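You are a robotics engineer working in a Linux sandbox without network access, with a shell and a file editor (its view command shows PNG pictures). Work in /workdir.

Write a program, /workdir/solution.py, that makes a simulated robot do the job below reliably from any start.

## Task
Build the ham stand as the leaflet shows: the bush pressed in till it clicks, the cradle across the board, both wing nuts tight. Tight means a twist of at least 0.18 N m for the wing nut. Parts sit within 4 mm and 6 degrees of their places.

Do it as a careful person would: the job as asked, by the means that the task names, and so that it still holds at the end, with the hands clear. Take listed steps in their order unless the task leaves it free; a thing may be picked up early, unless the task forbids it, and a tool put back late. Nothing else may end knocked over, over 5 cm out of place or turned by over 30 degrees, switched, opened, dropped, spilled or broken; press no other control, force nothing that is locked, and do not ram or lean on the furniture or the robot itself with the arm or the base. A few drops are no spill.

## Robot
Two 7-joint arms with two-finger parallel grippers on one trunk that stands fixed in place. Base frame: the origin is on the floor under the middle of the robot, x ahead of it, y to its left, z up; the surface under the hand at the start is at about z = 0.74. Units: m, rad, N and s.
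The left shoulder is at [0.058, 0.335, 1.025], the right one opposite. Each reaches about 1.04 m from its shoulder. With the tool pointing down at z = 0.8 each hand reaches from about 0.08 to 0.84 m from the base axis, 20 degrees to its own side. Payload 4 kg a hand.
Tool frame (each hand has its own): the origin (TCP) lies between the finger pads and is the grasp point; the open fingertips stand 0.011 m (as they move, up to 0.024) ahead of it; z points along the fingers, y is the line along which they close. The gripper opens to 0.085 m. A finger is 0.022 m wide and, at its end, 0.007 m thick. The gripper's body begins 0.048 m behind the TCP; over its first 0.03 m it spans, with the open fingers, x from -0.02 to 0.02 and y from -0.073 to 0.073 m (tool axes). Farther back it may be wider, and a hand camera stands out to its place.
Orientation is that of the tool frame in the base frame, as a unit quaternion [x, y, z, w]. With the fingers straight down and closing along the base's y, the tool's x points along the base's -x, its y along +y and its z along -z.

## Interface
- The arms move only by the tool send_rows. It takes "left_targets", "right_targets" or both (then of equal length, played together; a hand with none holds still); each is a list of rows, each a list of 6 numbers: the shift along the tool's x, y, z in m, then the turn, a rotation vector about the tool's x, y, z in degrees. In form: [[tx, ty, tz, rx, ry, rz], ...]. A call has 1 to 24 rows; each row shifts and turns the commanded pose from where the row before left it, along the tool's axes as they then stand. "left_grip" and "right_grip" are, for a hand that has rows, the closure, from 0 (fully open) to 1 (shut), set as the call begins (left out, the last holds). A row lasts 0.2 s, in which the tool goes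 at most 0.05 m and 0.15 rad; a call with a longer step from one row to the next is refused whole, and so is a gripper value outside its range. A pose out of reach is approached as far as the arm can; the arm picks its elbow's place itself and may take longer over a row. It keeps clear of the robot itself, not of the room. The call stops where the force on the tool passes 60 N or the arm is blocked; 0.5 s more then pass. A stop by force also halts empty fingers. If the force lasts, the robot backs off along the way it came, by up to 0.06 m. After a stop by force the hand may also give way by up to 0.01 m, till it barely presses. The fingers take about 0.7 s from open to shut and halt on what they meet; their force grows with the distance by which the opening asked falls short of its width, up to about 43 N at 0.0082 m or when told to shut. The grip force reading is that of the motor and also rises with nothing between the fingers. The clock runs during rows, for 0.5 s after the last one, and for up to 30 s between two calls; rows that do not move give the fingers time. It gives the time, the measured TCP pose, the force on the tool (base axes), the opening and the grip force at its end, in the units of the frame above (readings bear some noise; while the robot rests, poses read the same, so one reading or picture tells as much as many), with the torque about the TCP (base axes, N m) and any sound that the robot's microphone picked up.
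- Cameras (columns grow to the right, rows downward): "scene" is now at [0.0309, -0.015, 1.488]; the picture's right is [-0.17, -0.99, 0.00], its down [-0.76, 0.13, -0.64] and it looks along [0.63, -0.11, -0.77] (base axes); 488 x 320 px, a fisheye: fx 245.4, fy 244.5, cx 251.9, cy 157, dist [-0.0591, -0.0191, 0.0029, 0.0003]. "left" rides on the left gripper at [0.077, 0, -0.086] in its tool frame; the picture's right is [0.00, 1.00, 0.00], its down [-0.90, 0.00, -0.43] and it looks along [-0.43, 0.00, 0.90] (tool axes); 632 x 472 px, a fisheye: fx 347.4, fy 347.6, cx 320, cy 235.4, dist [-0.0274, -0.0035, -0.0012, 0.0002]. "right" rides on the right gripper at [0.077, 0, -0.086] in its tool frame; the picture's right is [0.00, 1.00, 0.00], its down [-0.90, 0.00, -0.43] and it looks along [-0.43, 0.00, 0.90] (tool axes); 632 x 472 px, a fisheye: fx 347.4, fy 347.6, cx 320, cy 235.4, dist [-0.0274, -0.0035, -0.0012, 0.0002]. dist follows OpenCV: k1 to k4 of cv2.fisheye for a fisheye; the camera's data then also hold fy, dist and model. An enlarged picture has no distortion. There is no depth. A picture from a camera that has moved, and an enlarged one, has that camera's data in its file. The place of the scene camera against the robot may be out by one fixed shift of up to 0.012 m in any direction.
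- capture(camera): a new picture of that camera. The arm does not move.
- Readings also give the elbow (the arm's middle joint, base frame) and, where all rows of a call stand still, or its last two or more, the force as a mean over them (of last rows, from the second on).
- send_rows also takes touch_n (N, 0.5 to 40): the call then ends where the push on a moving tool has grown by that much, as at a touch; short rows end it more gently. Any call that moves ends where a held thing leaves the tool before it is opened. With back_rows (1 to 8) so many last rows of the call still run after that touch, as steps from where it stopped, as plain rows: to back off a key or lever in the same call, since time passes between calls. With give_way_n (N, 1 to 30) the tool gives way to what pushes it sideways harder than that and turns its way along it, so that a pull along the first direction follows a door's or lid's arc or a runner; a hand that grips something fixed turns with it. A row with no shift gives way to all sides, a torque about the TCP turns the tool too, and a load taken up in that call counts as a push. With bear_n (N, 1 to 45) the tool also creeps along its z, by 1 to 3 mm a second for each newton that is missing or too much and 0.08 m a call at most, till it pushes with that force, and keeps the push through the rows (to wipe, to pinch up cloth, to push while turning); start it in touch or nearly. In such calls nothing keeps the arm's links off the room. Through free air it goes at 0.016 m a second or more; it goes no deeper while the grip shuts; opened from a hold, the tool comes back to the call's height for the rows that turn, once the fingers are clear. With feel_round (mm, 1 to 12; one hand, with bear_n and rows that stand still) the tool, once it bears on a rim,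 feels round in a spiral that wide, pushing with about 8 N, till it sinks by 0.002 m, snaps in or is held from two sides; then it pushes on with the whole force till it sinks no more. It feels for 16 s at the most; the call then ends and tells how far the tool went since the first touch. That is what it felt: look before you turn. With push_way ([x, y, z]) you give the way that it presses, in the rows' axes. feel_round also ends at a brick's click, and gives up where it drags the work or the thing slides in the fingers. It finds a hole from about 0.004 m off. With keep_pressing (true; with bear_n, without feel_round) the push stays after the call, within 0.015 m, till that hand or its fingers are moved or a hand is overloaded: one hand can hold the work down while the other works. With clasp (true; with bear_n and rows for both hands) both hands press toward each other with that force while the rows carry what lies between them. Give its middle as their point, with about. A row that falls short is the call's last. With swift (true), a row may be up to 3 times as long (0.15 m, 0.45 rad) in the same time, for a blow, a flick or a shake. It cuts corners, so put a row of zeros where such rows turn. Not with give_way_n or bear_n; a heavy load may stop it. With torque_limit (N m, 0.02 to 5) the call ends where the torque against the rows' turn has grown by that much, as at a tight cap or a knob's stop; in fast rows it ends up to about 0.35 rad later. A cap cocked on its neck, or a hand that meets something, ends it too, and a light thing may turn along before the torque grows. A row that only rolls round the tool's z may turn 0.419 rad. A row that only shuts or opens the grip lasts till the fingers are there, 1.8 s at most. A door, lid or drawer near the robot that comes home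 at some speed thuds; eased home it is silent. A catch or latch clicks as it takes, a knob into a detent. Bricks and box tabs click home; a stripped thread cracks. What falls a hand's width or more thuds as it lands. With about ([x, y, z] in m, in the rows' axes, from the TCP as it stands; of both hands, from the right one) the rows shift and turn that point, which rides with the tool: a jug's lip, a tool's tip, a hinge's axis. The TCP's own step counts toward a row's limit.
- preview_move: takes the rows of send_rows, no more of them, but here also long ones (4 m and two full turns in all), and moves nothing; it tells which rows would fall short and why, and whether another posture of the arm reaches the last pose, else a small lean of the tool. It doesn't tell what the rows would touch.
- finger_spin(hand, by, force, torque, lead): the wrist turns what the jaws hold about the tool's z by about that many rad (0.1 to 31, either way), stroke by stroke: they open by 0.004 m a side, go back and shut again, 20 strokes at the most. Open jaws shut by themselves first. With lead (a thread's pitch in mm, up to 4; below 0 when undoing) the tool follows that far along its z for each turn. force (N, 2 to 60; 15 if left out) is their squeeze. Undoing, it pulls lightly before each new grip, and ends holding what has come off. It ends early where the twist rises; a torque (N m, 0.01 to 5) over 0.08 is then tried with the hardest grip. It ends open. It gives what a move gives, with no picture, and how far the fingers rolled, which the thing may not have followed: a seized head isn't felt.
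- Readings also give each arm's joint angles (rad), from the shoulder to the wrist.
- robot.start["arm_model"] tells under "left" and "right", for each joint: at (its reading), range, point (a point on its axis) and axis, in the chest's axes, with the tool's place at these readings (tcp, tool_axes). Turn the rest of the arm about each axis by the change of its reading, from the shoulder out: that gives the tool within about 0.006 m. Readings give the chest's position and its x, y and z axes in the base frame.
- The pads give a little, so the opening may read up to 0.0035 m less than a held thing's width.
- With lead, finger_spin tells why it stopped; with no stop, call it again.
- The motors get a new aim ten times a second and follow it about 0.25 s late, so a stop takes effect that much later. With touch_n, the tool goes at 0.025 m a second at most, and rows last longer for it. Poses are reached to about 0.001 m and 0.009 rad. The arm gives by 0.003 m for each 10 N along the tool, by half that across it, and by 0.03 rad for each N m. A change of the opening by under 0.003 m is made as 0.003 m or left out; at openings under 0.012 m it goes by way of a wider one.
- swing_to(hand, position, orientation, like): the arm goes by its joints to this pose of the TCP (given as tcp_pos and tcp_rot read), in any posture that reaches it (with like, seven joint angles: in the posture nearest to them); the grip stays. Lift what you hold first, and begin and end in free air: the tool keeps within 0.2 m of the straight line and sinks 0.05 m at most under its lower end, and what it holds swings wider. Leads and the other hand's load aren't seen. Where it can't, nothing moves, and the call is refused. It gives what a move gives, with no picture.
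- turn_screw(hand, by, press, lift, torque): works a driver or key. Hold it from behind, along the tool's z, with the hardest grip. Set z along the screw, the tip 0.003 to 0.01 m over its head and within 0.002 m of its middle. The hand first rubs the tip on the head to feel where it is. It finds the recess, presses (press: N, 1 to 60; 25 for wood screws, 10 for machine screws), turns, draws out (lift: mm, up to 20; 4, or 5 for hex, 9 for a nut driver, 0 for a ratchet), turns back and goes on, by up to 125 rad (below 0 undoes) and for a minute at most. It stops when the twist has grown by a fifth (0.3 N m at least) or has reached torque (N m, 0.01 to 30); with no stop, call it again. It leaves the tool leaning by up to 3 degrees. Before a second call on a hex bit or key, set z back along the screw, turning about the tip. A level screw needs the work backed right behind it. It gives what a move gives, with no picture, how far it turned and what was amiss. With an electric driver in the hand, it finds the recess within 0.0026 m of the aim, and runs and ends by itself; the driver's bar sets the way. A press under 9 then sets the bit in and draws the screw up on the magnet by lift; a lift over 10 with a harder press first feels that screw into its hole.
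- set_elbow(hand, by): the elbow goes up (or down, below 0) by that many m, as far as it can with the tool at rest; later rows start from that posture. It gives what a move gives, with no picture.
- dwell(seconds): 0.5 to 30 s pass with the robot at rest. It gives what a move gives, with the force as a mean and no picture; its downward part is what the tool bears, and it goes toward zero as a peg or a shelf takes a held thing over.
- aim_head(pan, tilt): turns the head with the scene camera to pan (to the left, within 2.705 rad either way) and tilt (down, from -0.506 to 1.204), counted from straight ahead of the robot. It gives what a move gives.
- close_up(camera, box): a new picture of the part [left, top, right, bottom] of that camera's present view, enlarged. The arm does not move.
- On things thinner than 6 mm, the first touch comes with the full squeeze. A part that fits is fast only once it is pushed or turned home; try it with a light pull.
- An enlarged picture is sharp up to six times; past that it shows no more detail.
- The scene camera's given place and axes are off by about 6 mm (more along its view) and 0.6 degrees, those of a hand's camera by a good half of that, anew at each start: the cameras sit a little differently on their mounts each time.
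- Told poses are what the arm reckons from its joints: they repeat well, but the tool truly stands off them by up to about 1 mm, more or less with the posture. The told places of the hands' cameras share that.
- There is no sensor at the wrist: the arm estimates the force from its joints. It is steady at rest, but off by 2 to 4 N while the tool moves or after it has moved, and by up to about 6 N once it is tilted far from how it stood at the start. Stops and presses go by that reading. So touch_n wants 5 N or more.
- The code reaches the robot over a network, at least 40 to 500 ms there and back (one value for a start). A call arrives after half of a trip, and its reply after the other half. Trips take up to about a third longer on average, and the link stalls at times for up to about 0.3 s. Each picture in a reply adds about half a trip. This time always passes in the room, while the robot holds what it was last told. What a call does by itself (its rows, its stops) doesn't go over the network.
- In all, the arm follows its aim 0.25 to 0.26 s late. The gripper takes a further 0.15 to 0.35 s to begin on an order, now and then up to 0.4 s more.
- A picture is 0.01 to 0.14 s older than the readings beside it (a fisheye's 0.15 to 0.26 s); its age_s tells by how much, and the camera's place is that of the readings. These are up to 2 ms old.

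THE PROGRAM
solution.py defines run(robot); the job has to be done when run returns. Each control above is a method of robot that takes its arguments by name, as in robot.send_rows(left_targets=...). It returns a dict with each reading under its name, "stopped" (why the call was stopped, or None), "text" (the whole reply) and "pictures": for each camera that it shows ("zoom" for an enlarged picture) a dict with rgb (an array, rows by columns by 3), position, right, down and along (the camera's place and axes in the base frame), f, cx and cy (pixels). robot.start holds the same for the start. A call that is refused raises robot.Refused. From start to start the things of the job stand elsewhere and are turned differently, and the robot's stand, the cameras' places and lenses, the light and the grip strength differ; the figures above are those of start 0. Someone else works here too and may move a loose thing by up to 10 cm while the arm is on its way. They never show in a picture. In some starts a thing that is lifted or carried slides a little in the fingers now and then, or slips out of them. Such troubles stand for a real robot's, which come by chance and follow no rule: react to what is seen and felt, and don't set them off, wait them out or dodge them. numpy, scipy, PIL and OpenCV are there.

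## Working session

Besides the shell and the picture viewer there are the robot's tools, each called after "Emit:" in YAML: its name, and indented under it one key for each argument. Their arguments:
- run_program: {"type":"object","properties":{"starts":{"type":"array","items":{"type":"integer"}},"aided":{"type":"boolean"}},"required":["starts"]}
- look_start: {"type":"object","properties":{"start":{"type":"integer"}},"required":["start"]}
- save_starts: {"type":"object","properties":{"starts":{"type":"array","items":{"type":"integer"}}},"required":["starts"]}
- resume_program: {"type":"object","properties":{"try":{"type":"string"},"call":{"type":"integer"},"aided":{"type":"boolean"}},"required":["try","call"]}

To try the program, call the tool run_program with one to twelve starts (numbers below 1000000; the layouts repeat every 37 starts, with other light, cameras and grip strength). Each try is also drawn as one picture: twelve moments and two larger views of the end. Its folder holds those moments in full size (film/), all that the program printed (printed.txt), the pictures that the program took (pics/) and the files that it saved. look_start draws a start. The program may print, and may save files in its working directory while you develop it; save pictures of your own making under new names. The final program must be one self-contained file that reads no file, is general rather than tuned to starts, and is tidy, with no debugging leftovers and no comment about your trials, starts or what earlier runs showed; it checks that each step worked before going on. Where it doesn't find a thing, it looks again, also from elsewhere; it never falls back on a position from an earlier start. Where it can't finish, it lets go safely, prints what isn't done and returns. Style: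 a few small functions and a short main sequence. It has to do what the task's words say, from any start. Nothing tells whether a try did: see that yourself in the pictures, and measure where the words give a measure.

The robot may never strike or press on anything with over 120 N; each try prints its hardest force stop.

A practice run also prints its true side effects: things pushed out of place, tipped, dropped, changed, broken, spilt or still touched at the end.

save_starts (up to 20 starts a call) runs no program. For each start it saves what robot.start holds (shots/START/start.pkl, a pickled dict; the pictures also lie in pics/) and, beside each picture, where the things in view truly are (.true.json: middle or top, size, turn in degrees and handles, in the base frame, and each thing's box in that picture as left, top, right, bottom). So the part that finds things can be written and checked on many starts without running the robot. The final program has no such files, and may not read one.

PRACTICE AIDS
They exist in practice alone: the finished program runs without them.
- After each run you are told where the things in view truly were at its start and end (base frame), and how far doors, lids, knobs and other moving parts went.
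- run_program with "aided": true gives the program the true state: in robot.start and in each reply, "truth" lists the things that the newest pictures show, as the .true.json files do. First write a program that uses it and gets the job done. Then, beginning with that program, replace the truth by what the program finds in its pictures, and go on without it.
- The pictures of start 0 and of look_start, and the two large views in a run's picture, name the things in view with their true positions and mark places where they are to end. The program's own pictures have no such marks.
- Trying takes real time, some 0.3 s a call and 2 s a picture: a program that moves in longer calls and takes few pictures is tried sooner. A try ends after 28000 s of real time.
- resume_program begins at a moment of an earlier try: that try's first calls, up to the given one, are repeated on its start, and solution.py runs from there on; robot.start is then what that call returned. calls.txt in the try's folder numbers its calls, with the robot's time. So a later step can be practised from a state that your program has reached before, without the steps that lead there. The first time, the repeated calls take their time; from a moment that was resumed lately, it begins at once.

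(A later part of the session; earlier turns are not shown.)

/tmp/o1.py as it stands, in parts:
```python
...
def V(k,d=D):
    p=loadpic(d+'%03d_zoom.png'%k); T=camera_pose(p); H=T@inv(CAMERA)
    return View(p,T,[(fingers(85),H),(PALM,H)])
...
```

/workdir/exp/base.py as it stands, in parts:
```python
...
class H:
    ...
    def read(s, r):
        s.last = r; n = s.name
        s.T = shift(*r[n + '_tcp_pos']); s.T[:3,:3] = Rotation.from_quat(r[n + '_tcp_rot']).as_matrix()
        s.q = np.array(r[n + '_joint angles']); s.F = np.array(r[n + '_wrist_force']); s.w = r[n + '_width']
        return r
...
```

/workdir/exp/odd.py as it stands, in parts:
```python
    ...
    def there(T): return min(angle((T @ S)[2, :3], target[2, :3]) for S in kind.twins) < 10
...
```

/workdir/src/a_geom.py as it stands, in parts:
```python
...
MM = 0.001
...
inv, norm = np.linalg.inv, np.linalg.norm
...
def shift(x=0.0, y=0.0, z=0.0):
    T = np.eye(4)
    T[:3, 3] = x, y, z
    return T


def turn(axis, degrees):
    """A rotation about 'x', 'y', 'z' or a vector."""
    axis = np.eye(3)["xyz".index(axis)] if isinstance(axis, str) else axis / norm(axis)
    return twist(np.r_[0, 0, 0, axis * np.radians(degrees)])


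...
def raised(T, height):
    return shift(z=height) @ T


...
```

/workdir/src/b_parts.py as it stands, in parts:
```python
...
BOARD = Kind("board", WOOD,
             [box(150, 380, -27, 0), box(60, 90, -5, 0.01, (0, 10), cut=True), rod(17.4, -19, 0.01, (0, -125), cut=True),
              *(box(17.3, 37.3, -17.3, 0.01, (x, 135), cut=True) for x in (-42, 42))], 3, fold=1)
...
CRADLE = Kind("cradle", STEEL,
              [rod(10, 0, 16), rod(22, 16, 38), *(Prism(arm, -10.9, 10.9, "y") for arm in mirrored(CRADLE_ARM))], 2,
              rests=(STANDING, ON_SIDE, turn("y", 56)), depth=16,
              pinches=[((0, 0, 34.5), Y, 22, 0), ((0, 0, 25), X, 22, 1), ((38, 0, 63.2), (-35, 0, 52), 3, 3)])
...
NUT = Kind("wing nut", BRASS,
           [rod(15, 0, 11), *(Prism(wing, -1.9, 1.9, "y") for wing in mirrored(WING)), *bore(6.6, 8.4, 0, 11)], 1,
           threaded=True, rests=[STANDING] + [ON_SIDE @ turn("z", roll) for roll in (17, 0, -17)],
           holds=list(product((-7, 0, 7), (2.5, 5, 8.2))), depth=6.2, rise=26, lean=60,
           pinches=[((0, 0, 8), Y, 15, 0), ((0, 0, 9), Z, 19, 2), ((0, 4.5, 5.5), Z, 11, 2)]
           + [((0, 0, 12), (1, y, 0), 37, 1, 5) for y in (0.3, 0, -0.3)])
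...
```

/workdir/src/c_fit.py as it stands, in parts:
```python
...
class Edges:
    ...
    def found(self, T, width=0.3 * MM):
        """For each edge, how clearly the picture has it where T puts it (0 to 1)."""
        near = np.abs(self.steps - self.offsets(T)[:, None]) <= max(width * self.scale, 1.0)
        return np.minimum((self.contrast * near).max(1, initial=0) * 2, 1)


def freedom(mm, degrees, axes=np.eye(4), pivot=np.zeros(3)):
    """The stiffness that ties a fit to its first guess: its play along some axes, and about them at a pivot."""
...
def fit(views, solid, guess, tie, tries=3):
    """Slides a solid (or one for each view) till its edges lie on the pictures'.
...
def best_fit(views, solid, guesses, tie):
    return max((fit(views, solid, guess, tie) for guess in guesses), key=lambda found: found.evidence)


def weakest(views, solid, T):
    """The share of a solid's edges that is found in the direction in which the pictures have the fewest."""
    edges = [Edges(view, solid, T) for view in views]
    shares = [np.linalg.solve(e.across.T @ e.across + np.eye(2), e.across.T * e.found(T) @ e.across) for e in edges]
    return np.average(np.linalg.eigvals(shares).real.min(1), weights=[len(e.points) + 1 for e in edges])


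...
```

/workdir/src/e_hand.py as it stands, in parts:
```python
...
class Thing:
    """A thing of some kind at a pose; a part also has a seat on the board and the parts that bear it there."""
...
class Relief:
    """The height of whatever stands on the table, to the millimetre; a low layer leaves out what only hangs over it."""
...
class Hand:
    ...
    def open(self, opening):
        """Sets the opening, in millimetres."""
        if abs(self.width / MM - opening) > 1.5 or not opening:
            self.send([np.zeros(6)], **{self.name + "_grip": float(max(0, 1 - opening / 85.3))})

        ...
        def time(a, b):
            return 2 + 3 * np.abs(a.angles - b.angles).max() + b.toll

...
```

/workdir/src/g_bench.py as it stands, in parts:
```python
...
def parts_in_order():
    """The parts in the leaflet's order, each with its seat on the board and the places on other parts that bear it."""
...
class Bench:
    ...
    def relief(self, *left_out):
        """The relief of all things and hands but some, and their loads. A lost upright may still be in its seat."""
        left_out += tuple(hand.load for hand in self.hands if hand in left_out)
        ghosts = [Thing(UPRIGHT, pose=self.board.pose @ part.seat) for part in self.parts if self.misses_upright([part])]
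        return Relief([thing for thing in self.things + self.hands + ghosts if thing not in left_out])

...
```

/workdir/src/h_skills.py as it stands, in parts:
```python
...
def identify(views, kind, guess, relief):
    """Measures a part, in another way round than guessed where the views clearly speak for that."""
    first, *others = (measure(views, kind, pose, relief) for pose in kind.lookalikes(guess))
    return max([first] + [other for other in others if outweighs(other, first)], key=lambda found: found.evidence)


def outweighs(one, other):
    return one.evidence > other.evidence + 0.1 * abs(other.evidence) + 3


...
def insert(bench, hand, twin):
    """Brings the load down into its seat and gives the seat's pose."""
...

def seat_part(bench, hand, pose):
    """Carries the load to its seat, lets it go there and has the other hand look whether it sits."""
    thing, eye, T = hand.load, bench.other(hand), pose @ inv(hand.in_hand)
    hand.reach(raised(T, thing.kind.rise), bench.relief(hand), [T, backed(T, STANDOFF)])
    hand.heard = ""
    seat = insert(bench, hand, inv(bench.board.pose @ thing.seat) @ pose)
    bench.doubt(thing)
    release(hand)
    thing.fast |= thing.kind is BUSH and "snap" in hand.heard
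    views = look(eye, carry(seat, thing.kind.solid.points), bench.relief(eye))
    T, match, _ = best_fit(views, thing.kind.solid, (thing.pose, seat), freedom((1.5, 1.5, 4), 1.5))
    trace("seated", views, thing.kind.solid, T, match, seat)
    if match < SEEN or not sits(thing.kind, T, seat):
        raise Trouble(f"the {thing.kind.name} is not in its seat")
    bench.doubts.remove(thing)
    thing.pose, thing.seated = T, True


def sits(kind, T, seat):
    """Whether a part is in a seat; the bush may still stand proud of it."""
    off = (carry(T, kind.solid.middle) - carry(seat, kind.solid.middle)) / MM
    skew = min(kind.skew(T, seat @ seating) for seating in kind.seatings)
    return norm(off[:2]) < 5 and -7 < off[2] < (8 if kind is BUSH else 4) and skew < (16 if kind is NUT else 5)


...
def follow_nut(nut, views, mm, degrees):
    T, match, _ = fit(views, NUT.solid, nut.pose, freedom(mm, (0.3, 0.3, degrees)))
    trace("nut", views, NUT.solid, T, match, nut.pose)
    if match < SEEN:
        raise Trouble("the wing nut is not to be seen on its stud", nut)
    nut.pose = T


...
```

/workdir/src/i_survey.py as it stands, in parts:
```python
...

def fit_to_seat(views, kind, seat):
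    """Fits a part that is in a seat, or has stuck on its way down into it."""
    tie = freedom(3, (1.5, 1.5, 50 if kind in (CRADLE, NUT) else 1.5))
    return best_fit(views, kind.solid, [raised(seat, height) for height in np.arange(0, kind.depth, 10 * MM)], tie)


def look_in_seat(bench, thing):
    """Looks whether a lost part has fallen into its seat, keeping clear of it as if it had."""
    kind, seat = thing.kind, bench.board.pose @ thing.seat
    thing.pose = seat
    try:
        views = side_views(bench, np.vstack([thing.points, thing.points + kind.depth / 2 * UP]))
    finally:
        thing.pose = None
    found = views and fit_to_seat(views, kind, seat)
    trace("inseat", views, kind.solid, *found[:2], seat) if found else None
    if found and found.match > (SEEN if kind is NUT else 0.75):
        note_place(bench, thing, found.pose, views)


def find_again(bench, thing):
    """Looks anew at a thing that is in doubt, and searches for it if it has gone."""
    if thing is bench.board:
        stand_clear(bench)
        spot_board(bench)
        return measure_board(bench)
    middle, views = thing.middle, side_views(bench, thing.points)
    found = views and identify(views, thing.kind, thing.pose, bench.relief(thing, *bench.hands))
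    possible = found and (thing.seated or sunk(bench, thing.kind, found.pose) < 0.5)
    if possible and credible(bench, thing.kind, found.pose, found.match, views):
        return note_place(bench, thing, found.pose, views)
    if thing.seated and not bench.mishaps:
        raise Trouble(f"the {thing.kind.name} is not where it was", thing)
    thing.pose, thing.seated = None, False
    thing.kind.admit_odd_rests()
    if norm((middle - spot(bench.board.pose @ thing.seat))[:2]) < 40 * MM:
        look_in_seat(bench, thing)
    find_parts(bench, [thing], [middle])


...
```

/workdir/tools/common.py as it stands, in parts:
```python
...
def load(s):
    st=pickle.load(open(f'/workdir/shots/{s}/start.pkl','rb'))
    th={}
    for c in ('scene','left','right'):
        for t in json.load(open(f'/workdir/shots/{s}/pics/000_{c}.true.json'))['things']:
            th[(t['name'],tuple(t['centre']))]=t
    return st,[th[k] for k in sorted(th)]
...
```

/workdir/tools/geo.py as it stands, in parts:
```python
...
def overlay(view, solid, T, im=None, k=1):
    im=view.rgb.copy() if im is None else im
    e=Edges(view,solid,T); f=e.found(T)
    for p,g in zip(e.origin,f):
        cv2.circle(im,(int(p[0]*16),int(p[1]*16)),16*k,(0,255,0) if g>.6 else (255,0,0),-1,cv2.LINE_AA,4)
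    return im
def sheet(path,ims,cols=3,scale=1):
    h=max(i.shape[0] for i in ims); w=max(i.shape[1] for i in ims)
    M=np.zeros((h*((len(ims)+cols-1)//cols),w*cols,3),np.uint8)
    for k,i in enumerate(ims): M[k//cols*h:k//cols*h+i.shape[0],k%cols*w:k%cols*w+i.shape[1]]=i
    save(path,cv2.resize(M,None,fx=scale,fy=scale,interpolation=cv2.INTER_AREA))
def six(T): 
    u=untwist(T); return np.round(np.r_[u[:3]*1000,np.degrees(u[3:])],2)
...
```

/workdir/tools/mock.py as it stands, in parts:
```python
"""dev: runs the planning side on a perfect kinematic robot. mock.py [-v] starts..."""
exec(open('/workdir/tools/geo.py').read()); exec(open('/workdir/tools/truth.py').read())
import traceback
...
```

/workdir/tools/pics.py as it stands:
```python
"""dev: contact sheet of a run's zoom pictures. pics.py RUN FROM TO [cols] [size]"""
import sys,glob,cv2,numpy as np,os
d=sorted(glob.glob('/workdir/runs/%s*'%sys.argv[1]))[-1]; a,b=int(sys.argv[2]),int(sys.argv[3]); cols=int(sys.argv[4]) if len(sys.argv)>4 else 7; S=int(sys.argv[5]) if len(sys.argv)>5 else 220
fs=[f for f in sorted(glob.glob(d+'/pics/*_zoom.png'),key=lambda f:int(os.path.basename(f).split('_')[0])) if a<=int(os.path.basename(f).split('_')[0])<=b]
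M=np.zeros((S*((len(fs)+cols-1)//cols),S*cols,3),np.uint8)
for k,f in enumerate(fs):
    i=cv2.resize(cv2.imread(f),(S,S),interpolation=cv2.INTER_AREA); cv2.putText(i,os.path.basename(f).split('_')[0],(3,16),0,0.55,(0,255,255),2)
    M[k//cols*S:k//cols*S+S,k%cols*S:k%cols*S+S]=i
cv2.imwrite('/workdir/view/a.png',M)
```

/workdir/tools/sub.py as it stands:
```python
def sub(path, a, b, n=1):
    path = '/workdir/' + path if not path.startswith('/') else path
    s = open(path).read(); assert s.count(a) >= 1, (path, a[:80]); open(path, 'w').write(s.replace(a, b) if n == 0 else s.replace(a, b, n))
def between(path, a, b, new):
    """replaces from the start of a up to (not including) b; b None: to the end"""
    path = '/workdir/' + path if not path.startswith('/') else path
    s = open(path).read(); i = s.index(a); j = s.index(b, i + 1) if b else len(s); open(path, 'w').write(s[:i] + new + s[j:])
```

```bash
cd /workdir; ls runs/086_start127/pics | tail -2; grep -n "" runs/086_start127/calls.txt | awk '{print $2}' | tail -1; python3 - <<'E'
import glob,json,os,numpy as np
for f in sorted(glob.glob('/workdir/runs/086_start127/pics/*_zoom.json'),key=lambda f:int(os.path.basename(f).split('_')[0])):
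    k=int(os.path.basename(f).split('_')[0]); j=json.load(open(f))
    if 640<k<860: print(k,np.round(j['position'],3),np.round(j['along'],2),round(j['f']))
E
python3 tools/pics.py 086_start127 640 900 10 150
```

```text
998_zoom.json
998_zoom.png
4478.8
645 [0.557 0.253 0.901] [-0.65 -0.04 -0.76] 1899
648 [0.552 0.341 0.9  ] [-0.65 -0.04 -0.76] 1925
659 [0.579 0.24  1.101] [-0.32 -0.56 -0.76] 1775
664 [ 0.59  -0.045  1.143] [ 0.01  0.68 -0.74] 1140
667 [ 0.471 -0.043  1.144] [-0.    0.67 -0.74] 1144
678 [ 0.463 -0.044  1.143] [ 0.    0.68 -0.73] 1909
681 [ 0.597 -0.042  1.143] [ 0.    0.67 -0.74] 1881
691 [ 0.726 -0.342  0.893] [-0.65 -0.03 -0.76] 850
694 [ 0.723 -0.258  0.895] [-0.65 -0.03 -0.76] 866
704 [0.474 0.154 1.088] [ 0.65 -0.   -0.76] 728
710 [0.651 0.408 1.16 ] [-0.   -0.94 -0.34] 1106
713 [0.5   0.407 1.161] [-0.   -0.94 -0.33] 1077
722 [0.498 0.408 1.16 ] [-0.   -0.94 -0.33] 1122
725 [0.65  0.408 1.16 ] [ 0.   -0.94 -0.33] 1131
736 [ 0.554 -0.24   0.862] [-0.78 -0.28 -0.57] 1891
739 [ 0.524 -0.157  0.863] [-0.77 -0.28 -0.57] 1894
750 [0.593 0.037 1.073] [ 0.19  0.8  -0.56] 1694
754 [0.672 0.348 1.15 ] [ 0.   -0.92 -0.38] 1408
757 [0.56  0.35  1.149] [-0.01 -0.92 -0.38] 1412
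769 [0.558 0.35  1.148] [ 0.   -0.93 -0.38] 1717
772 [0.672 0.348 1.15 ] [ 0.   -0.92 -0.38] 1715
779 [0.609 0.361 1.132] [ 0.32 -0.86 -0.39] 1762
782 [0.497 0.319 1.133] [ 0.31 -0.87 -0.38] 1788
786 [0.54  0.343 1.133] [ 0.59 -0.71 -0.39] 1775
789 [0.447 0.266 1.134] [ 0.59 -0.71 -0.39] 1807
794 [0.621 0.155 1.07 ] [ 0.   -0.21 -0.98] 407
796 [0.621 0.155 1.07 ] [ 0.   -0.21 -0.98] 2024
799 [0.544 0.156 1.08 ] [ 0.   -0.22 -0.98] 1948
802 [0.544 0.156 1.08 ] [ 0.   -0.22 -0.98] 1935
804 [0.544 0.156 1.08 ] [ 0.   -0.22 -0.98] 1948
809 [0.595 0.281 1.063] [-0.   -0.41 -0.91] 360
813 [0.594 0.018 1.07 ] [-0.16 -0.14 -0.98] 352
817 [0.765 0.219 1.07 ] [-0.2  -0.08 -0.98] 352
820 [0.765 0.019 1.07 ] [-0.19  0.11 -0.98] 351
827 [0.425 0.219 1.069] [ 0.04  0.22 -0.98] 351
830 [0.426 0.02  1.07 ] [ 0.14  0.17 -0.98] 352
834 [0.596 0.418 1.07 ] [-0.    0.22 -0.98] 405
838 [0.765 0.419 1.07 ] [-0.21  0.07 -0.98] 351
842 [0.425 0.418 1.07 ] [ 0.    0.22 -0.98] 407
847 [ 0.556 -0.229  1.064] [ 0.27  0.32 -0.91] 352
853 [ 0.766 -0.182  1.07 ] [-0.19  0.11 -0.98] 352
857 [ 0.425 -0.181  1.07 ] [-0.07  0.2  -0.98] 352
```

View /workdir/view/a.png

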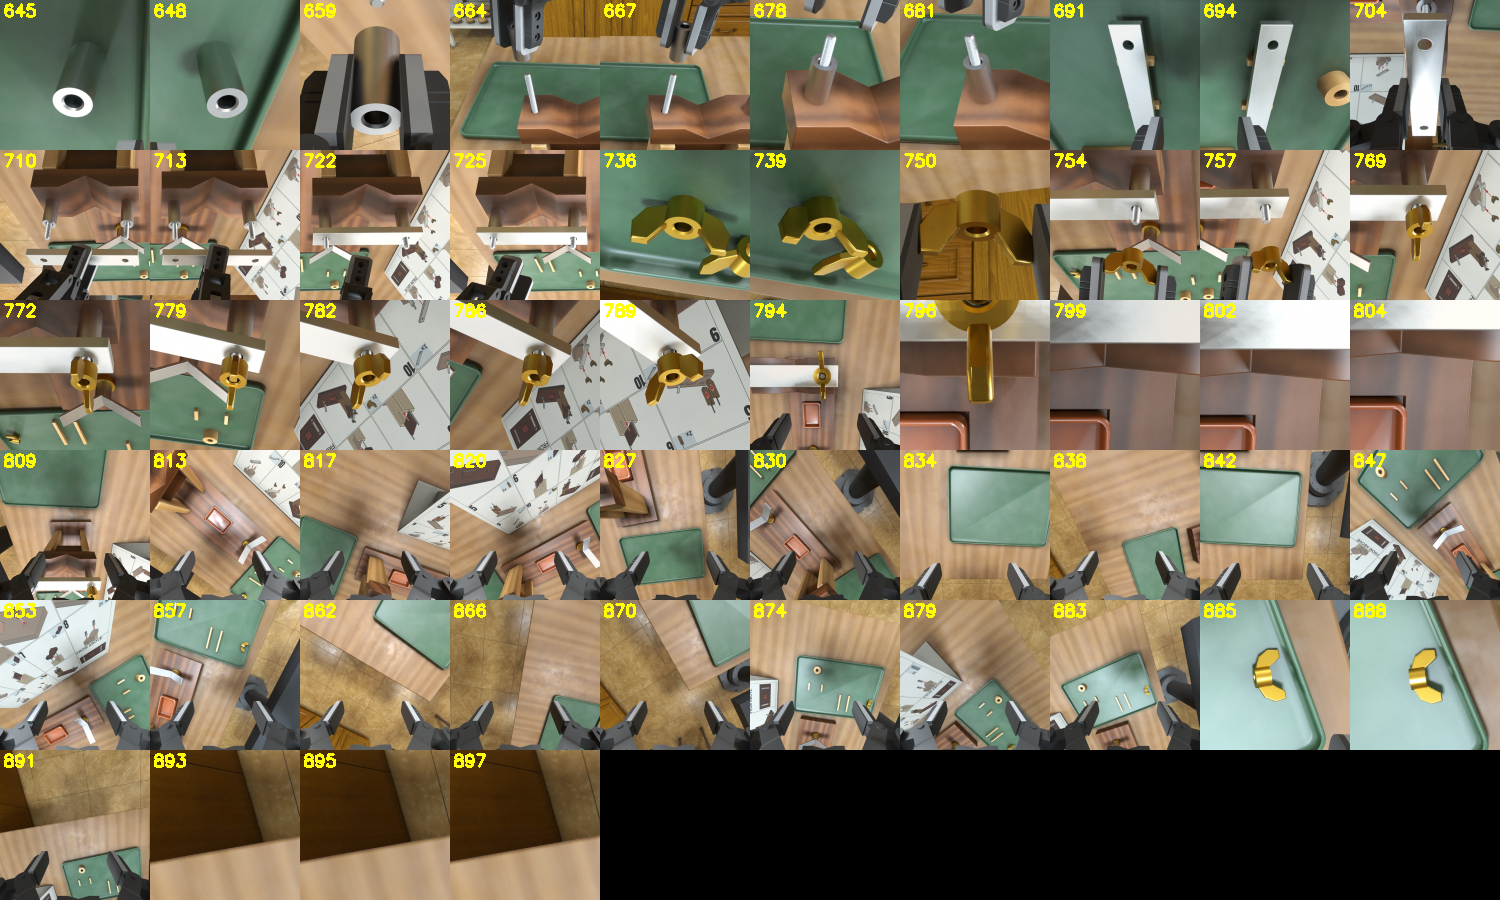

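```bash
cd /workdir && for r in 085_start111 085_start115 085_start119 086_start123 086_start127 086_start131; do echo $r $(stat -c %y runs/$r/pics/005_zoom.png | cut -c12-19) $(stat -c %y runs/$r/pics/000_scene.png | cut -c12-19) $(ls -t --time-style=+%T -l runs/$r/pics | sed -n 2p | awk '{print $6}') $(stat -c %y runs/$r/film.png | cut -c12-19); done; nproc; free -m; cat > /tmp/o6.py <<'E'
exec(open('/tmp/o1.py').read().split("if __name__")[0])
d='/workdir/runs/086_start127/pics/'
B=shift(.575,.02,.767); parts=parts_in_order()
for p in parts[:10]: p.pose=B@p.seat
rel=Relief([Thing(BOARD,pose=B)]+parts[:10]); seat=B@parts[10].seat; ims=[]
for ks in ([769,772],[779,782],[786,789]):
    vs=[V(k,d) for k in ks]
    for blk in (0,1):
        for v in vs: v.blockers=v.blockers[:2]+(rel.blockers if blk else [])
        f=fit(vs,NUT.solid,seat@turn('z',93),freedom(3,(1.5,1.5,10))); g=fit_to_seat(vs,NUT,seat)
        print(ks,blk,'near truth %.2f'%f.match,six(inv(seat)@f.pose),'weak %.2f'%weakest(vs,NUT.solid,f.pose),'| fit_to_seat %.2f'%g.match,six(inv(seat)@g.pose),flush=True)
    ims+=[overlay(v,NUT.solid,f.pose,k=2) for v in vs]
sheet('/workdir/view/a.png',ims,3,0.8)
E
python3 /tmp/o6.py
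```

```text
085_start111 00:00:00 00:00:00 00:00:00 00:00:00
085_start115 00:00:00 00:00:00 00:00:00 00:00:00
085_start119 00:00:00 00:00:00 00:00:00 00:00:00
086_start123 00:00:00 00:00:00 00:00:00 00:00:00
086_start127 00:00:00 00:00:00 00:00:00 00:00:00
086_start131 00:00:00 00:00:00 00:00:00
2
               total        used        free      shared  buff/cache   available
Mem:            3984         396        3492          13         368        3587
Swap:              0           0           0
[769, 772] 0 near truth 0.96 [-2.78  0.82 -1.19  0.46 -0.47 92.83] weak 0.93 | fit_to_seat 0.52 [ -2.74   1.    -1.01   0.06  -0.4  -15.  ]
[769, 772] 1 near truth 0.96 [-2.78  0.82 -1.19  0.46 -0.47 92.83] weak 0.93 | fit_to_seat 0.52 [ -2.74   1.    -1.01   0.06  -0.4  -15.  ]
[779, 782] 0 near truth 0.97 [-2.52 -0.92 -1.45  0.45 -0.37 92.92] weak 0.96 | fit_to_seat 0.54 [-2.54 -0.83 -1.36 -0.25  0.12 -5.21]
[779, 782] 1 near truth 0.97 [-2.52 -0.92 -1.45  0.45 -0.37 92.92] weak 0.96 | fit_to_seat 0.54 [-2.54 -0.83 -1.36 -0.25  0.12 -5.21]
[786, 789] 0 near truth 0.95 [-1.78 -1.36 -1.27  0.17 -0.43 92.98] weak 0.93 | fit_to_seat 0.52 [-1.9  -1.14 -1.13 -0.1   0.84 -4.46]
[786, 789] 1 near truth 0.95 [-1.78 -1.36 -1.27  0.17 -0.43 92.98] weak 0.93 | fit_to_seat 0.52 [-1.9  -1.14 -1.13 -0.1   0.84 -4.46]stat: cannot statx 'runs/086_start131/pics/005_zoom.png': No such file or directory
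```

View /workdir/view/a.png

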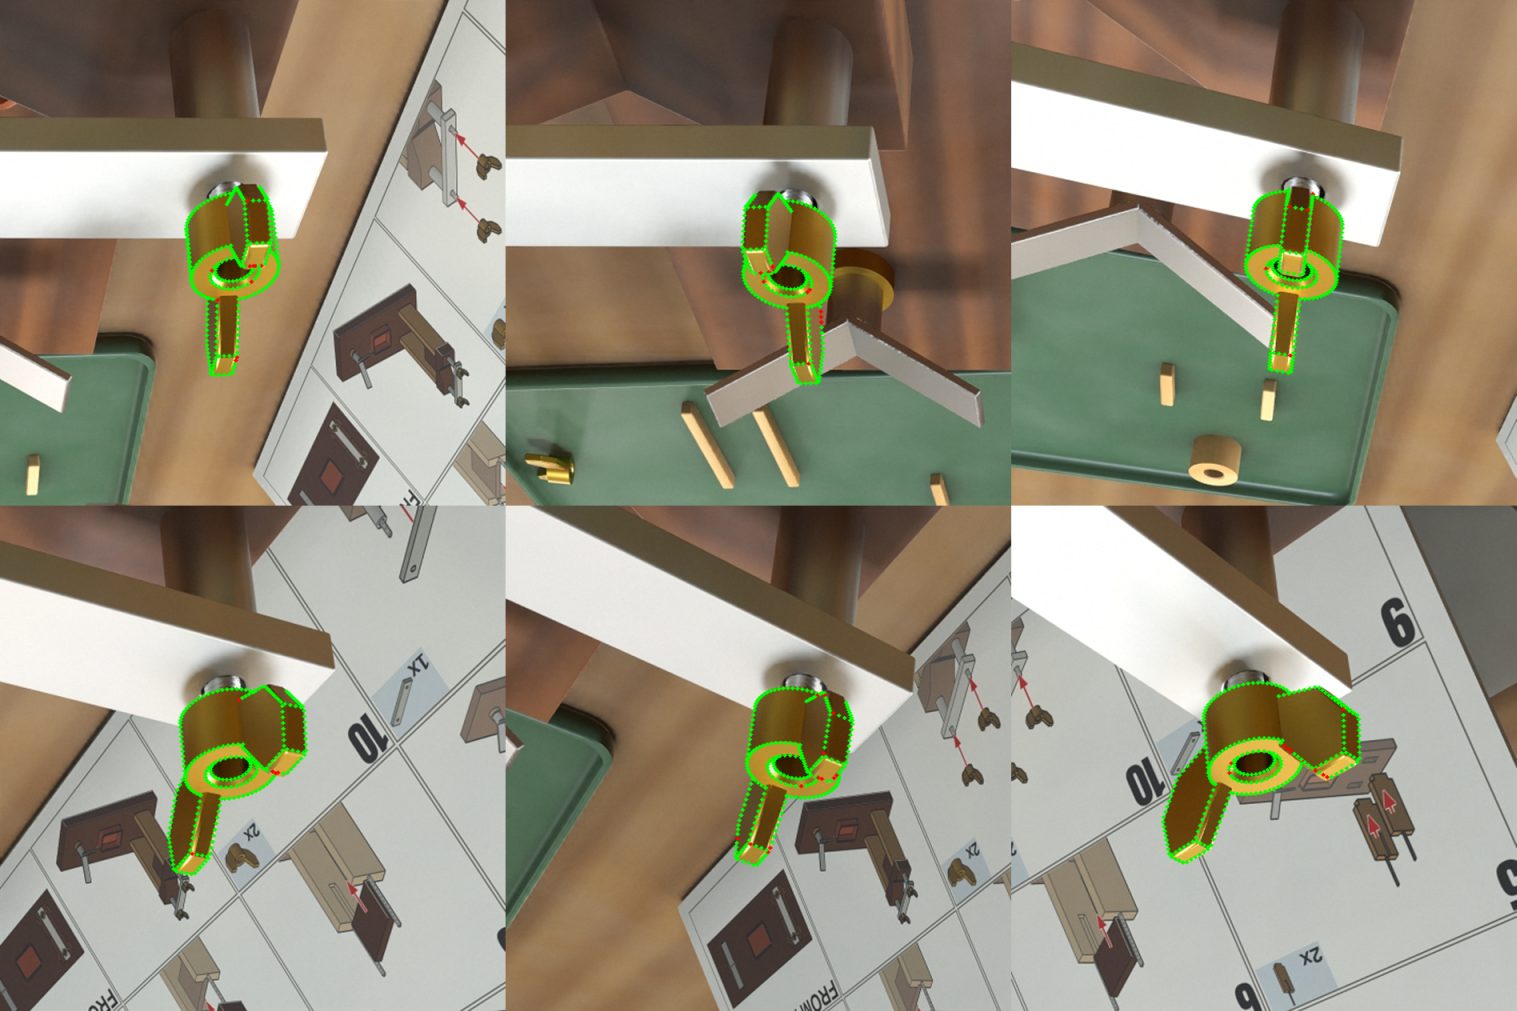

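```bash
cd /workdir && python3 - <<'E'
import sys; sys.path.insert(0,'/workdir/tools')
from sub import *
between('src/i_survey.py','def fit_to_seat(','def look_in_seat(','')
sub('src/h_skills.py','''def seat_part(bench, hand, pose):''','''def fit_to_seat(views, kind, seat):
    """Fits a part that is in a seat, or has stuck on its way down into it; a nut or the cradle may have spun there."""
    spins = kind in (CRADLE, NUT)
    guesses = [raised(seat, height) @ turn("z", yaw)
               for height in np.arange(0, kind.depth, 10 * MM) for yaw in range(0, 180, 30 if spins else 180)]
    return best_fit(views, kind.solid, guesses, freedom(3, (1.5, 1.5, 12 if spins else 1.5)))


def unless_spun(found, views):
    """The fit of a nut on its stud or, where that is poor, a better one at any other turn."""
    if found.match > 0.8:
        return found
    other = fit_to_seat(views, NUT, found.pose)
    return other if outweighs(other, found) else found


def seat_part(bench, hand, pose):''')
sub('src/h_skills.py','''    T, match, _ = best_fit(views, thing.kind.solid, (thing.pose, seat), freedom((1.5, 1.5, 4), 1.5))
''','''    found = best_fit(views, thing.kind.solid, (thing.pose, seat), freedom((1.5, 1.5, 4), 1.5))
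    T, match, _ = unless_spun(found, views) if thing.kind is NUT else found
''')
sub('src/h_skills.py','''    T, match, _ = fit(views, NUT.solid, nut.pose, freedom(mm, (0.3, 0.3, degrees)))
''','''    T, match, _ = unless_spun(fit(views, NUT.solid, nut.pose, freedom(mm, (0.3, 0.3, degrees))), views)
''')
sub('src/i_survey.py','''    found = views and identify(views, thing.kind, thing.pose, bench.relief(thing, *bench.hands))
''','''    found = views and identify(views, thing.kind, thing.pose, bench.relief(thing, *bench.hands))
''')
E
cat >> /tmp/o6.py <<'E'
for ks in ([769,772],[779,782]):
    vs=[V(k,d) for k in ks]; t=time.time()
    f=unless_spun(best_fit(vs,NUT.solid,[shift(-.002)@seat],freedom((1.5,1.5,4),1.5)),vs); print('unless_spun %.2f'%f.match,six(inv(seat)@f.pose),sits(NUT,f.pose,shift(-.002)@seat),time.time()-t)
E
sed -i 's/for blk in (0,1)/for blk in (1,)/' /tmp/o6.py; python3 /tmp/o6.py &
ls runs | sed 's/_start.*//' | uniq -c | awk '$1>3'; for r in $(ls runs | sed 's/_start.*//' | uniq -c | awk '$1>3{print $2}'); do for d in runs/${r}_*; do echo $d $(tail -1 $d/calls.txt) $(tail -1 $d/log.txt 2>/dev/null | cut -c1-80) $(tail -1 $d/printed.txt | cut -c1-60); done; done; cat /sys/fs/cgroup/memory.max /sys/fs/cgroup/memory.peak /sys/fs/cgroup/memory.events 2>/dev/null; dmesg 2>/dev/null | grep -i "killed process" | tail -5; grep -h "nut wing nut" runs/077*/log.txt runs/047*/log.txt | awk '{print $8}' | sort -n | head -8 | tr '\n' ' '; wait
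```

```text
      6 010
      4 013
      6 030
runs/010_start0 26 31.1 s close_up [19 20s] vantage 0.48 13.00
runs/010_start12 33 35.3 s close_up [26 27s] vantage 0.42 13.00
runs/010_start14 33 37.8 s close_up [26 30s] vantage 0.18 13.00
runs/010_start5 26 29.2 s close_up [19 20s] vantage 0.36 13.00
runs/010_start8 33 42.8 s close_up [26 33s] vantage 0.25 13.00
runs/010_start9 33 29.3 s close_up [26 23s] vantage 0.38 13.00
runs/013_start12 123 140.3 s close_up [123 140s] FOUND wing nut ([488.0, -224.4, 752.2], [0.0, 1.0, -0.0])
runs/013_start3 121 119.4 s close_up [121 119s] FOUND wing nut ([519.9, -255.7, 754.8], [-0.0, 0.0, 1.0])
runs/013_start8 107 148.1 s close_up [107 148s] FOUND wing nut ([382.8, -176.3, 752.7], [0.0, 1.0, -0.0])
runs/013_start9 126 121.5 s close_up [126 121s] FOUND wing nut ([457.9, -319.3, 753.2], [-0.0, 0.0, 1.0])
runs/030_start0 [57 102s] worth cradle 0.8097441 [ 768.12 -329.01 743.66]
runs/030_start1 39 50.1 s dwell [37 46s] cand upright 0.8825655 0.8147103 [508.39 384.47 751.56]
runs/030_start11 30 40.5 s close_up [30 40s] v005 flat tray match 0.69 moved [ 5.92 -0.42 -0. ] [ 0. -0. 0.12]
runs/030_start2 [62 105s] vantage right 0.29 [0. 0. 0.3] [-0.75 -0.63 0.22]
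runs/030_start5 [366 902s] swing right [-0.23 0.15 0.06 1.57 -0.01 1.42 0.29] [-0.06 0.34 Mishap: the upright is not where it was.
runs/030_start9 373 757.9 s swing_to [372 752s] swing right [-0.25 0.15 0.03 1.57 -0.01 1.43 0.28] [ 0.14 0.95 Mishap: the left arm finds no free way.
0.87 0.88 0.88 0.88 0.89 0.89 0.89 0.89 [769, 772] 1 near truth 0.96 [-2.78  0.82 -1.19  0.46 -0.47 92.83] weak 0.93 | fit_to_seat 0.95 [-2.79  0.82 -1.19  0.5  -0.46 92.82]
[779, 782] 1 near truth 0.97 [-2.52 -0.92 -1.45  0.45 -0.37 92.92] weak 0.96 | fit_to_seat 0.97 [-2.52 -0.92 -1.46  0.48 -0.4  92.92]
[786, 789] 1 near truth 0.95 [-1.78 -1.36 -1.27  0.17 -0.43 92.98] weak 0.93 | fit_to_seat 0.95 [-1.79 -1.33 -1.24  0.14 -0.47 92.94]
unless_spun 0.96 [-2.78  0.82 -1.2   0.46 -0.51 92.82] True 1.4808685779571533
unless_spun 0.97 [-2.52 -0.93 -1.46  0.47 -0.38 92.91] True 1.5239686965942383
tail: cannot open 'runs/030_start0/calls.txt' for reading: No such file or directory
tail: cannot open 'runs/030_start2/calls.txt' for reading: No such file or directory
tail: cannot open 'runs/030_start5/calls.txt' for reading: No such file or directory
```

Emit:
run_program:
  starts: [135,139,143,147,151,155,159]

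```text
start 135: the program ran to its end; ended at 2188 s after 1083 calls; force stops 0; side effects: none; picture: runs/087_start135/film.png
truly, at the start (base frame, m): ham stand board middle [0.725, 0.12, 0.753], turned -90.0 degrees; upright middle [0.674, 0.514, 0.752], turned -94.0 degrees; spacer sleeve middle [0.599, 0.371, 0.759], turned -94.0 degrees; upright middle [0.668, 0.428, 0.752], turned -94.0 degrees; spacer sleeve middle [0.729, 0.362, 0.759], turned -94.0 degrees; brace panel middle [0.638, -0.167, 0.758], turned 134.0 degrees; hoof saddle middle [0.759, -0.157, 0.757], turned -93.0 degrees; clamp bar middle [0.755, -0.225, 0.756], turned -93.0 degrees; hip cradle middle [0.8, -0.274, 0.782], turned 77.0 degrees; drip dish middle [0.633, -0.275, 0.754], turned -3.0 degrees; wing nut middle [0.556, -0.144, 0.754], turned -93.0 degrees; wing nut middle [0.553, -0.214, 0.754], turned -93.0 degrees; swivel bush middle [0.549, -0.282, 0.755], turned -93.0 degrees; green spares tray middle [0.671, -0.219, 0.751], turned -93.0 degrees
truly, at the end (base frame, m): ham stand board middle [0.725, 0.12, 0.753], turned -90.0 degrees; upright middle [0.683, 0.254, 0.867], turned 89.0 degrees; spacer sleeve middle [0.77, 0.255, 0.948], turned 164.0 degrees; upright middle [0.767, 0.255, 0.867], turned -91.0 degrees; spacer sleeve middle [0.681, 0.254, 0.948], turned -156.0 degrees; brace panel middle [0.725, 0.255, 0.876], turned 90.0 degrees; hoof saddle middle [0.725, 0.255, 0.92], turned -90.0 degrees; clamp bar middle [0.725, 0.254, 0.967], turned -89.0 degrees; hip cradle middle [0.725, -0.005, 0.797], turned 90.0 degrees; drip dish middle [0.726, 0.129, 0.771], turned 90.0 degrees; wing nut middle [0.77, 0.255, 0.981], turned -35.0 degrees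; wing nut middle [0.68, 0.254, 0.981], turned -94.0 degrees; swivel bush middle [0.725, -0.005, 0.765], turned 36.0 degrees; green parts tray middle [0.675, 0.45, 0.746], turned -94.0 degrees
Setback: the sleeve slipped.
The ham stand is built.

start 139: the program ran to its end; ended at 2043 s after 1023 calls; force stops 0; side effects: none; picture: runs/087_start139/film.png
truly, at the start (base frame, m): ham stand board middle [0.575, 0.17, 0.753], turned -90.0 degrees; upright middle [0.511, 0.578, 0.752], turned -86.0 degrees; spacer sleeve middle [0.456, 0.426, 0.759], turned -86.0 degrees; upright middle [0.516, 0.492, 0.752], turned -86.0 degrees; spacer sleeve middle [0.585, 0.435, 0.759], turned -86.0 degrees; brace panel middle [0.523, -0.12, 0.758], turned 118.0 degrees; hoof saddle middle [0.643, -0.099, 0.757], turned -88.0 degrees; clamp bar middle [0.645, -0.167, 0.756], turned -88.0 degrees; hip cradle middle [0.648, -0.233, 0.783], turned -88.0 degrees; drip dish middle [0.528, -0.228, 0.754], turned 2.0 degrees; wing nut middle [0.45, -0.164, 0.751], turned 67.0 degrees; wing nut middle [0.366, -0.317, 0.747], turned -88.0 degrees; swivel bush middle [0.418, -0.232, 0.755], turned -121.0 degrees; green spares tray middle [0.56, -0.168, 0.751], turned -88.0 degrees; green parts tray middle [0.52, 0.515, 0.746], turned -86.0 degrees
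truly, at the end (base frame, m): ham stand board middle [0.575, 0.17, 0.753], turned -90.0 degrees; upright middle [0.617, 0.305, 0.867], turned -91.0 degrees; spacer sleeve middle [0.62, 0.306, 0.948], turned -175.0 degrees; upright middle [0.533, 0.305, 0.867], turned 89.0 degrees; spacer sleeve middle [0.53, 0.304, 0.948], turned -111.0 degrees; brace panel middle [0.575, 0.305, 0.876], turned -89.0 degrees; hoof saddle middle [0.575, 0.305, 0.92], turned -89.0 degrees; clamp bar middle [0.575, 0.304, 0.967], turned -89.0 degrees; hip cradle middle [0.575, 0.045, 0.797], turned -91.0 degrees; drip dish middle [0.576, 0.181, 0.771], turned -90.0 degrees; wing nut middle [0.62, 0.305, 0.981], turned 144.0 degrees; wing nut middle [0.53, 0.305, 0.981], turned 168.0 degrees; swivel bush middle [0.575, 0.045, 0.765], turned -124.0 degrees; green parts tray middle [0.52, 0.515, 0.746], turned -86.0 degrees
The ham stand is built.

start 143: the program ran to its end; ended at 1636 s after 956 calls; force stops 0; side effects: none; picture: runs/087_start143/film.png
truly, at the start (base frame, m): ham stand board middle [0.575, 0.17, 0.753], turned -90.0 degrees; upright middle [0.51, 0.58, 0.752], turned -88.0 degrees; spacer sleeve middle [0.451, 0.43, 0.759], turned -88.0 degrees; upright middle [0.513, 0.494, 0.752], turned -88.0 degrees; spacer sleeve middle [0.581, 0.435, 0.759], turned -88.0 degrees; brace panel middle [0.505, -0.11, 0.758], turned 123.0 degrees; hoof saddle middle [0.625, -0.094, 0.757], turned -90.0 degrees; clamp bar middle [0.625, -0.162, 0.756], turned -90.0 degrees; hip cradle middle [0.649, -0.224, 0.782], turned -61.0 degrees; drip dish middle [0.505, -0.218, 0.754], turned 0.0 degrees; wing nut middle [0.422, -0.092, 0.754], turned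 -90.0 degrees; wing nut middle [0.422, -0.162, 0.754], turned -90.0 degrees; swivel bush middle [0.422, -0.23, 0.755], turned -90.0 degrees; green spares tray middle [0.54, -0.16, 0.751], turned -90.0 degrees; green parts tray middle [0.517, 0.516, 0.746], turned -88.0 degrees; ham stand leaflet middle [0.867, 0.161, 0.873], turned -82.0 degrees
truly, at the end (base frame, m): ham stand board middle [0.575, 0.17, 0.753], turned -90.0 degrees; upright middle [0.617, 0.305, 0.867], turned -91.0 degrees; spacer sleeve middle [0.62, 0.305, 0.948], turned 6.0 degrees; upright middle [0.533, 0.305, 0.867], turned 89.0 degrees; spacer sleeve middle [0.53, 0.305, 0.948], turned -114.0 degrees; brace panel middle [0.575, 0.305, 0.876], turned 90.0 degrees; hoof saddle middle [0.575, 0.304, 0.92], turned -90.0 degrees; clamp bar middle [0.575, 0.304, 0.967], turned -90.0 degrees; hip cradle middle [0.575, 0.045, 0.797], turned -90.0 degrees; drip dish middle [0.576, 0.179, 0.771], turned -90.0 degrees; wing nut middle [0.53, 0.305, 0.981], turned -34.0 degrees; wing nut middle [0.62, 0.305, 0.981], turned -86.0 degrees; swivel bush middle [0.575, 0.045, 0.765], turned -41.0 degrees; green parts tray middle [0.517, 0.517, 0.746], turned -88.0 degrees
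The ham stand is built.

start 147: the program ran to its end; ended at 2233 s after 1220 calls; force stops 0; side effects: none; picture: runs/087_start147/film.png
truly, at the start (base frame, m): ham stand board middle [0.575, 0.07, 0.753], turned -90.0 degrees; upright middle [0.521, 0.457, 0.752], turned -90.0 degrees; spacer sleeve middle [0.458, 0.308, 0.759], turned -90.0 degrees; upright middle [0.522, 0.371, 0.752], turned -90.0 degrees; spacer sleeve middle [0.588, 0.309, 0.759], turned -90.0 degrees; brace panel middle [0.497, -0.232, 0.758], turned 120.0 degrees; hoof saddle middle [0.616, -0.209, 0.757], turned -87.0 degrees; clamp bar middle [0.619, -0.277, 0.756], turned -87.0 degrees; hip cradle middle [0.623, -0.343, 0.783], turned -87.0 degrees; drip dish middle [0.503, -0.339, 0.754], turned 3.0 degrees; wing nut middle [0.413, -0.218, 0.754], turned -87.0 degrees; wing nut middle [0.432, -0.278, 0.751], turned -50.0 degrees; swivel bush middle [0.424, -0.343, 0.755], turned -27.0 degrees; green spares tray middle [0.534, -0.28, 0.751], turned -87.0 degrees; green parts tray middle [0.527, 0.393, 0.746], turned -90.0 degrees; ham stand leaflet middle [0.879, 0.102, 0.873], turned -76.0 degrees
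truly, at the end (base frame, m): ham stand board middle [0.575, 0.07, 0.753], turned -90.0 degrees; upright middle [0.617, 0.205, 0.867], turned -91.0 degrees; spacer sleeve middle [0.619, 0.206, 0.948], turned 69.0 degrees; upright middle [0.533, 0.205, 0.867], turned 89.0 degrees; spacer sleeve middle [0.53, 0.205, 0.948], turned -111.0 degrees; brace panel middle [0.575, 0.205, 0.876], turned 91.0 degrees; hoof saddle middle [0.575, 0.205, 0.92], turned -89.0 degrees; clamp bar middle [0.574, 0.205, 0.967], turned -89.0 degrees; hip cradle middle [0.575, -0.055, 0.797], turned -90.0 degrees; drip dish middle [0.575, 0.08, 0.771], turned -90.0 degrees; wing nut middle [0.53, 0.205, 0.981], turned -48.0 degrees; wing nut middle [0.62, 0.205, 0.981], turned 133.0 degrees; swivel bush middle [0.575, -0.055, 0.765], turned 95.0 degrees; green parts tray middle [0.527, 0.393, 0.746], turned -90.0 degrees; green spares tray middle [0.535, -0.28, 0.751], turned -87.0 degrees
Setback: the upright slipped.
Setback: the brace slipped.
Setback: something is in the way to the brace.
The ham stand is built.

start 151: the program ran to its end; ended at 1743 s after 979 calls; force stops 0; side effects: none; picture: runs/087_start151/film.png
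truly, at the start (base frame, m): ham stand board middle [0.675, 0.02, 0.753], turned -90.0 degrees; upright middle [0.626, 0.418, 0.752], turned -93.0 degrees; spacer sleeve middle [0.554, 0.273, 0.759], turned -93.0 degrees; upright middle [0.622, 0.332, 0.752], turned -93.0 degrees; spacer sleeve middle [0.684, 0.267, 0.759], turned -93.0 degrees; brace panel middle [0.603, -0.275, 0.758], turned 116.0 degrees; hoof saddle middle [0.723, -0.259, 0.757], turned -90.0 degrees; clamp bar middle [0.723, -0.327, 0.756], turned -90.0 degrees; hip cradle middle [0.723, -0.393, 0.783], turned -90.0 degrees; drip dish middle [0.603, -0.383, 0.754], turned 0.0 degrees; wing nut middle [0.52, -0.256, 0.754], turned -90.0 degrees; wing nut middle [0.522, -0.309, 0.751], turned 12.0 degrees; swivel bush middle [0.497, -0.363, 0.755], turned 63.0 degrees; green parts tray middle [0.628, 0.354, 0.746], turned -93.0 degrees; green spares tray middle [0.638, -0.325, 0.751], turned -90.0 degrees
truly, at the end (base frame, m): ham stand board middle [0.675, 0.02, 0.753], turned -90.0 degrees; upright middle [0.717, 0.155, 0.867], turned -91.0 degrees; spacer sleeve middle [0.72, 0.155, 0.948], turned -7.0 degrees; upright middle [0.633, 0.154, 0.867], turned 89.0 degrees; spacer sleeve middle [0.631, 0.153, 0.948], turned -72.0 degrees; brace panel middle [0.675, 0.154, 0.876], turned 90.0 degrees; hoof saddle middle [0.675, 0.155, 0.92], turned -89.0 degrees; clamp bar middle [0.675, 0.154, 0.967], turned -90.0 degrees; hip cradle middle [0.675, -0.105, 0.797], turned -90.0 degrees; drip dish middle [0.676, 0.03, 0.771], turned -90.0 degrees; wing nut middle [0.72, 0.154, 0.981], turned 79.0 degrees; wing nut middle [0.631, 0.154, 0.981], turned 111.0 degrees; swivel bush middle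 [0.675, -0.105, 0.765], turned 60.0 degrees; green parts tray middle [0.628, 0.354, 0.746], turned -93.0 degrees; green spares tray middle [0.638, -0.325, 0.751], turned -90.0 degrees
The ham stand is built.

start 155: the program ran to its end; ended at 1973 s after 1012 calls; force stops 0; side effects: none; picture: runs/087_start155/film.png
truly, at the start (base frame, m): ham stand board middle [0.675, 0.02, 0.753], turned -90.0 degrees; upright middle [0.627, 0.424, 0.752], turned -98.0 degrees; spacer sleeve middle [0.542, 0.286, 0.759], turned -98.0 degrees; upright middle [0.615, 0.339, 0.752], turned -98.0 degrees; spacer sleeve middle [0.671, 0.269, 0.759], turned -98.0 degrees; brace panel middle [0.59, -0.274, 0.758], turned 153.0 degrees; hoof saddle middle [0.709, -0.25, 0.757], turned -86.0 degrees; clamp bar middle [0.713, -0.318, 0.756], turned -86.0 degrees; hip cradle middle [0.742, -0.375, 0.782], turned -105.0 degrees; drip dish middle [0.622, -0.389, 0.754], turned -173.0 degrees; wing nut middle [0.528, -0.267, 0.751], turned 97.0 degrees; wing nut middle [0.484, -0.35, 0.751], turned 33.0 degrees; swivel bush middle [0.476, -0.302, 0.755], turned -58.0 degrees; green spares tray middle [0.628, -0.321, 0.751], turned -86.0 degrees; green parts tray middle [0.623, 0.36, 0.746], turned -98.0 degrees
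truly, at the end (base frame, m): ham stand board middle [0.675, 0.02, 0.753], turned -90.0 degrees; upright middle [0.633, 0.155, 0.867], turned 89.0 degrees; spacer sleeve middle [0.72, 0.155, 0.948], turned 143.0 degrees; upright middle [0.717, 0.155, 0.867], turned -91.0 degrees; spacer sleeve middle [0.631, 0.154, 0.948], turned -60.0 degrees; brace panel middle [0.675, 0.155, 0.876], turned 90.0 degrees; hoof saddle middle [0.675, 0.156, 0.92], turned -90.0 degrees; clamp bar middle [0.675, 0.155, 0.967], turned -90.0 degrees; hip cradle middle [0.675, -0.105, 0.797], turned -90.0 degrees; drip dish middle [0.676, 0.029, 0.771], turned 90.0 degrees; wing nut middle [0.72, 0.155, 0.981], turned 141.0 degrees; wing nut middle [0.631, 0.155, 0.981], turned -21.0 degrees; swivel bush middle [0.675, -0.105, 0.765], turned 84.0 degrees; green parts tray middle [0.623, 0.36, 0.746], turned -98.0 degrees; green spares tray middle [0.628, -0.321, 0.751], turned -86.0 degrees
Setback: the upright is not where it was.
The ham stand is built.

start 159: the program ran to its end; ended at 2245 s after 1062 calls; force stops 0; side effects: none; picture: runs/087_start159/film.png
truly, at the start (base frame, m): ham stand board middle [0.675, 0.07, 0.753], turned -90.0 degrees; upright middle [0.608, 0.476, 0.752], turned -89.0 degrees; spacer sleeve middle [0.546, 0.327, 0.759], turned -89.0 degrees; upright middle [0.61, 0.39, 0.752], turned -89.0 degrees; spacer sleeve middle [0.676, 0.33, 0.759], turned -89.0 degrees; brace panel middle [0.616, -0.231, 0.758], turned 117.0 degrees; hoof saddle middle [0.73, -0.198, 0.757], turned -91.0 degrees; clamp bar middle [0.738, -0.277, 0.756], turned -87.0 degrees; hip cradle middle [0.741, -0.343, 0.783], turned -87.0 degrees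; drip dish middle [0.621, -0.339, 0.754], turned 3.0 degrees; wing nut middle [0.516, -0.214, 0.751], turned -136.0 degrees; wing nut middle [0.521, -0.285, 0.751], turned 80.0 degrees; swivel bush middle [0.539, -0.355, 0.755], turned -87.0 degrees; green spares tray middle [0.653, -0.279, 0.751], turned -87.0 degrees; green parts tray middle [0.614, 0.412, 0.746], turned -89.0 degrees
truly, at the end (base frame, m): ham stand board middle [0.675, 0.07, 0.753], turned -90.0 degrees; upright middle [0.717, 0.205, 0.867], turned -91.0 degrees; spacer sleeve middle [0.72, 0.206, 0.948], turned 159.0 degrees; upright middle [0.633, 0.205, 0.867], turned 89.0 degrees; spacer sleeve middle [0.631, 0.204, 0.948], turned -82.0 degrees; brace panel middle [0.675, 0.205, 0.876], turned 90.0 degrees; hoof saddle middle [0.675, 0.204, 0.92], turned -89.0 degrees; clamp bar middle [0.675, 0.205, 0.967], turned -89.0 degrees; hip cradle middle [0.675, -0.055, 0.797], turned -90.0 degrees; drip dish middle [0.675, 0.08, 0.771], turned -90.0 degrees; wing nut middle [0.631, 0.205, 0.981], turned 110.0 degrees; wing nut middle [0.72, 0.205, 0.981], turned 131.0 degrees; swivel bush middle [0.675, -0.055, 0.765], turned -28.0 degrees; green parts tray middle [0.614, 0.412, 0.746], turned -89.0 degrees; green spares tray middle [0.653, -0.279, 0.751], turned -87.0 degrees
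Setback: the bush is not where it was.
The ham stand is built.
```

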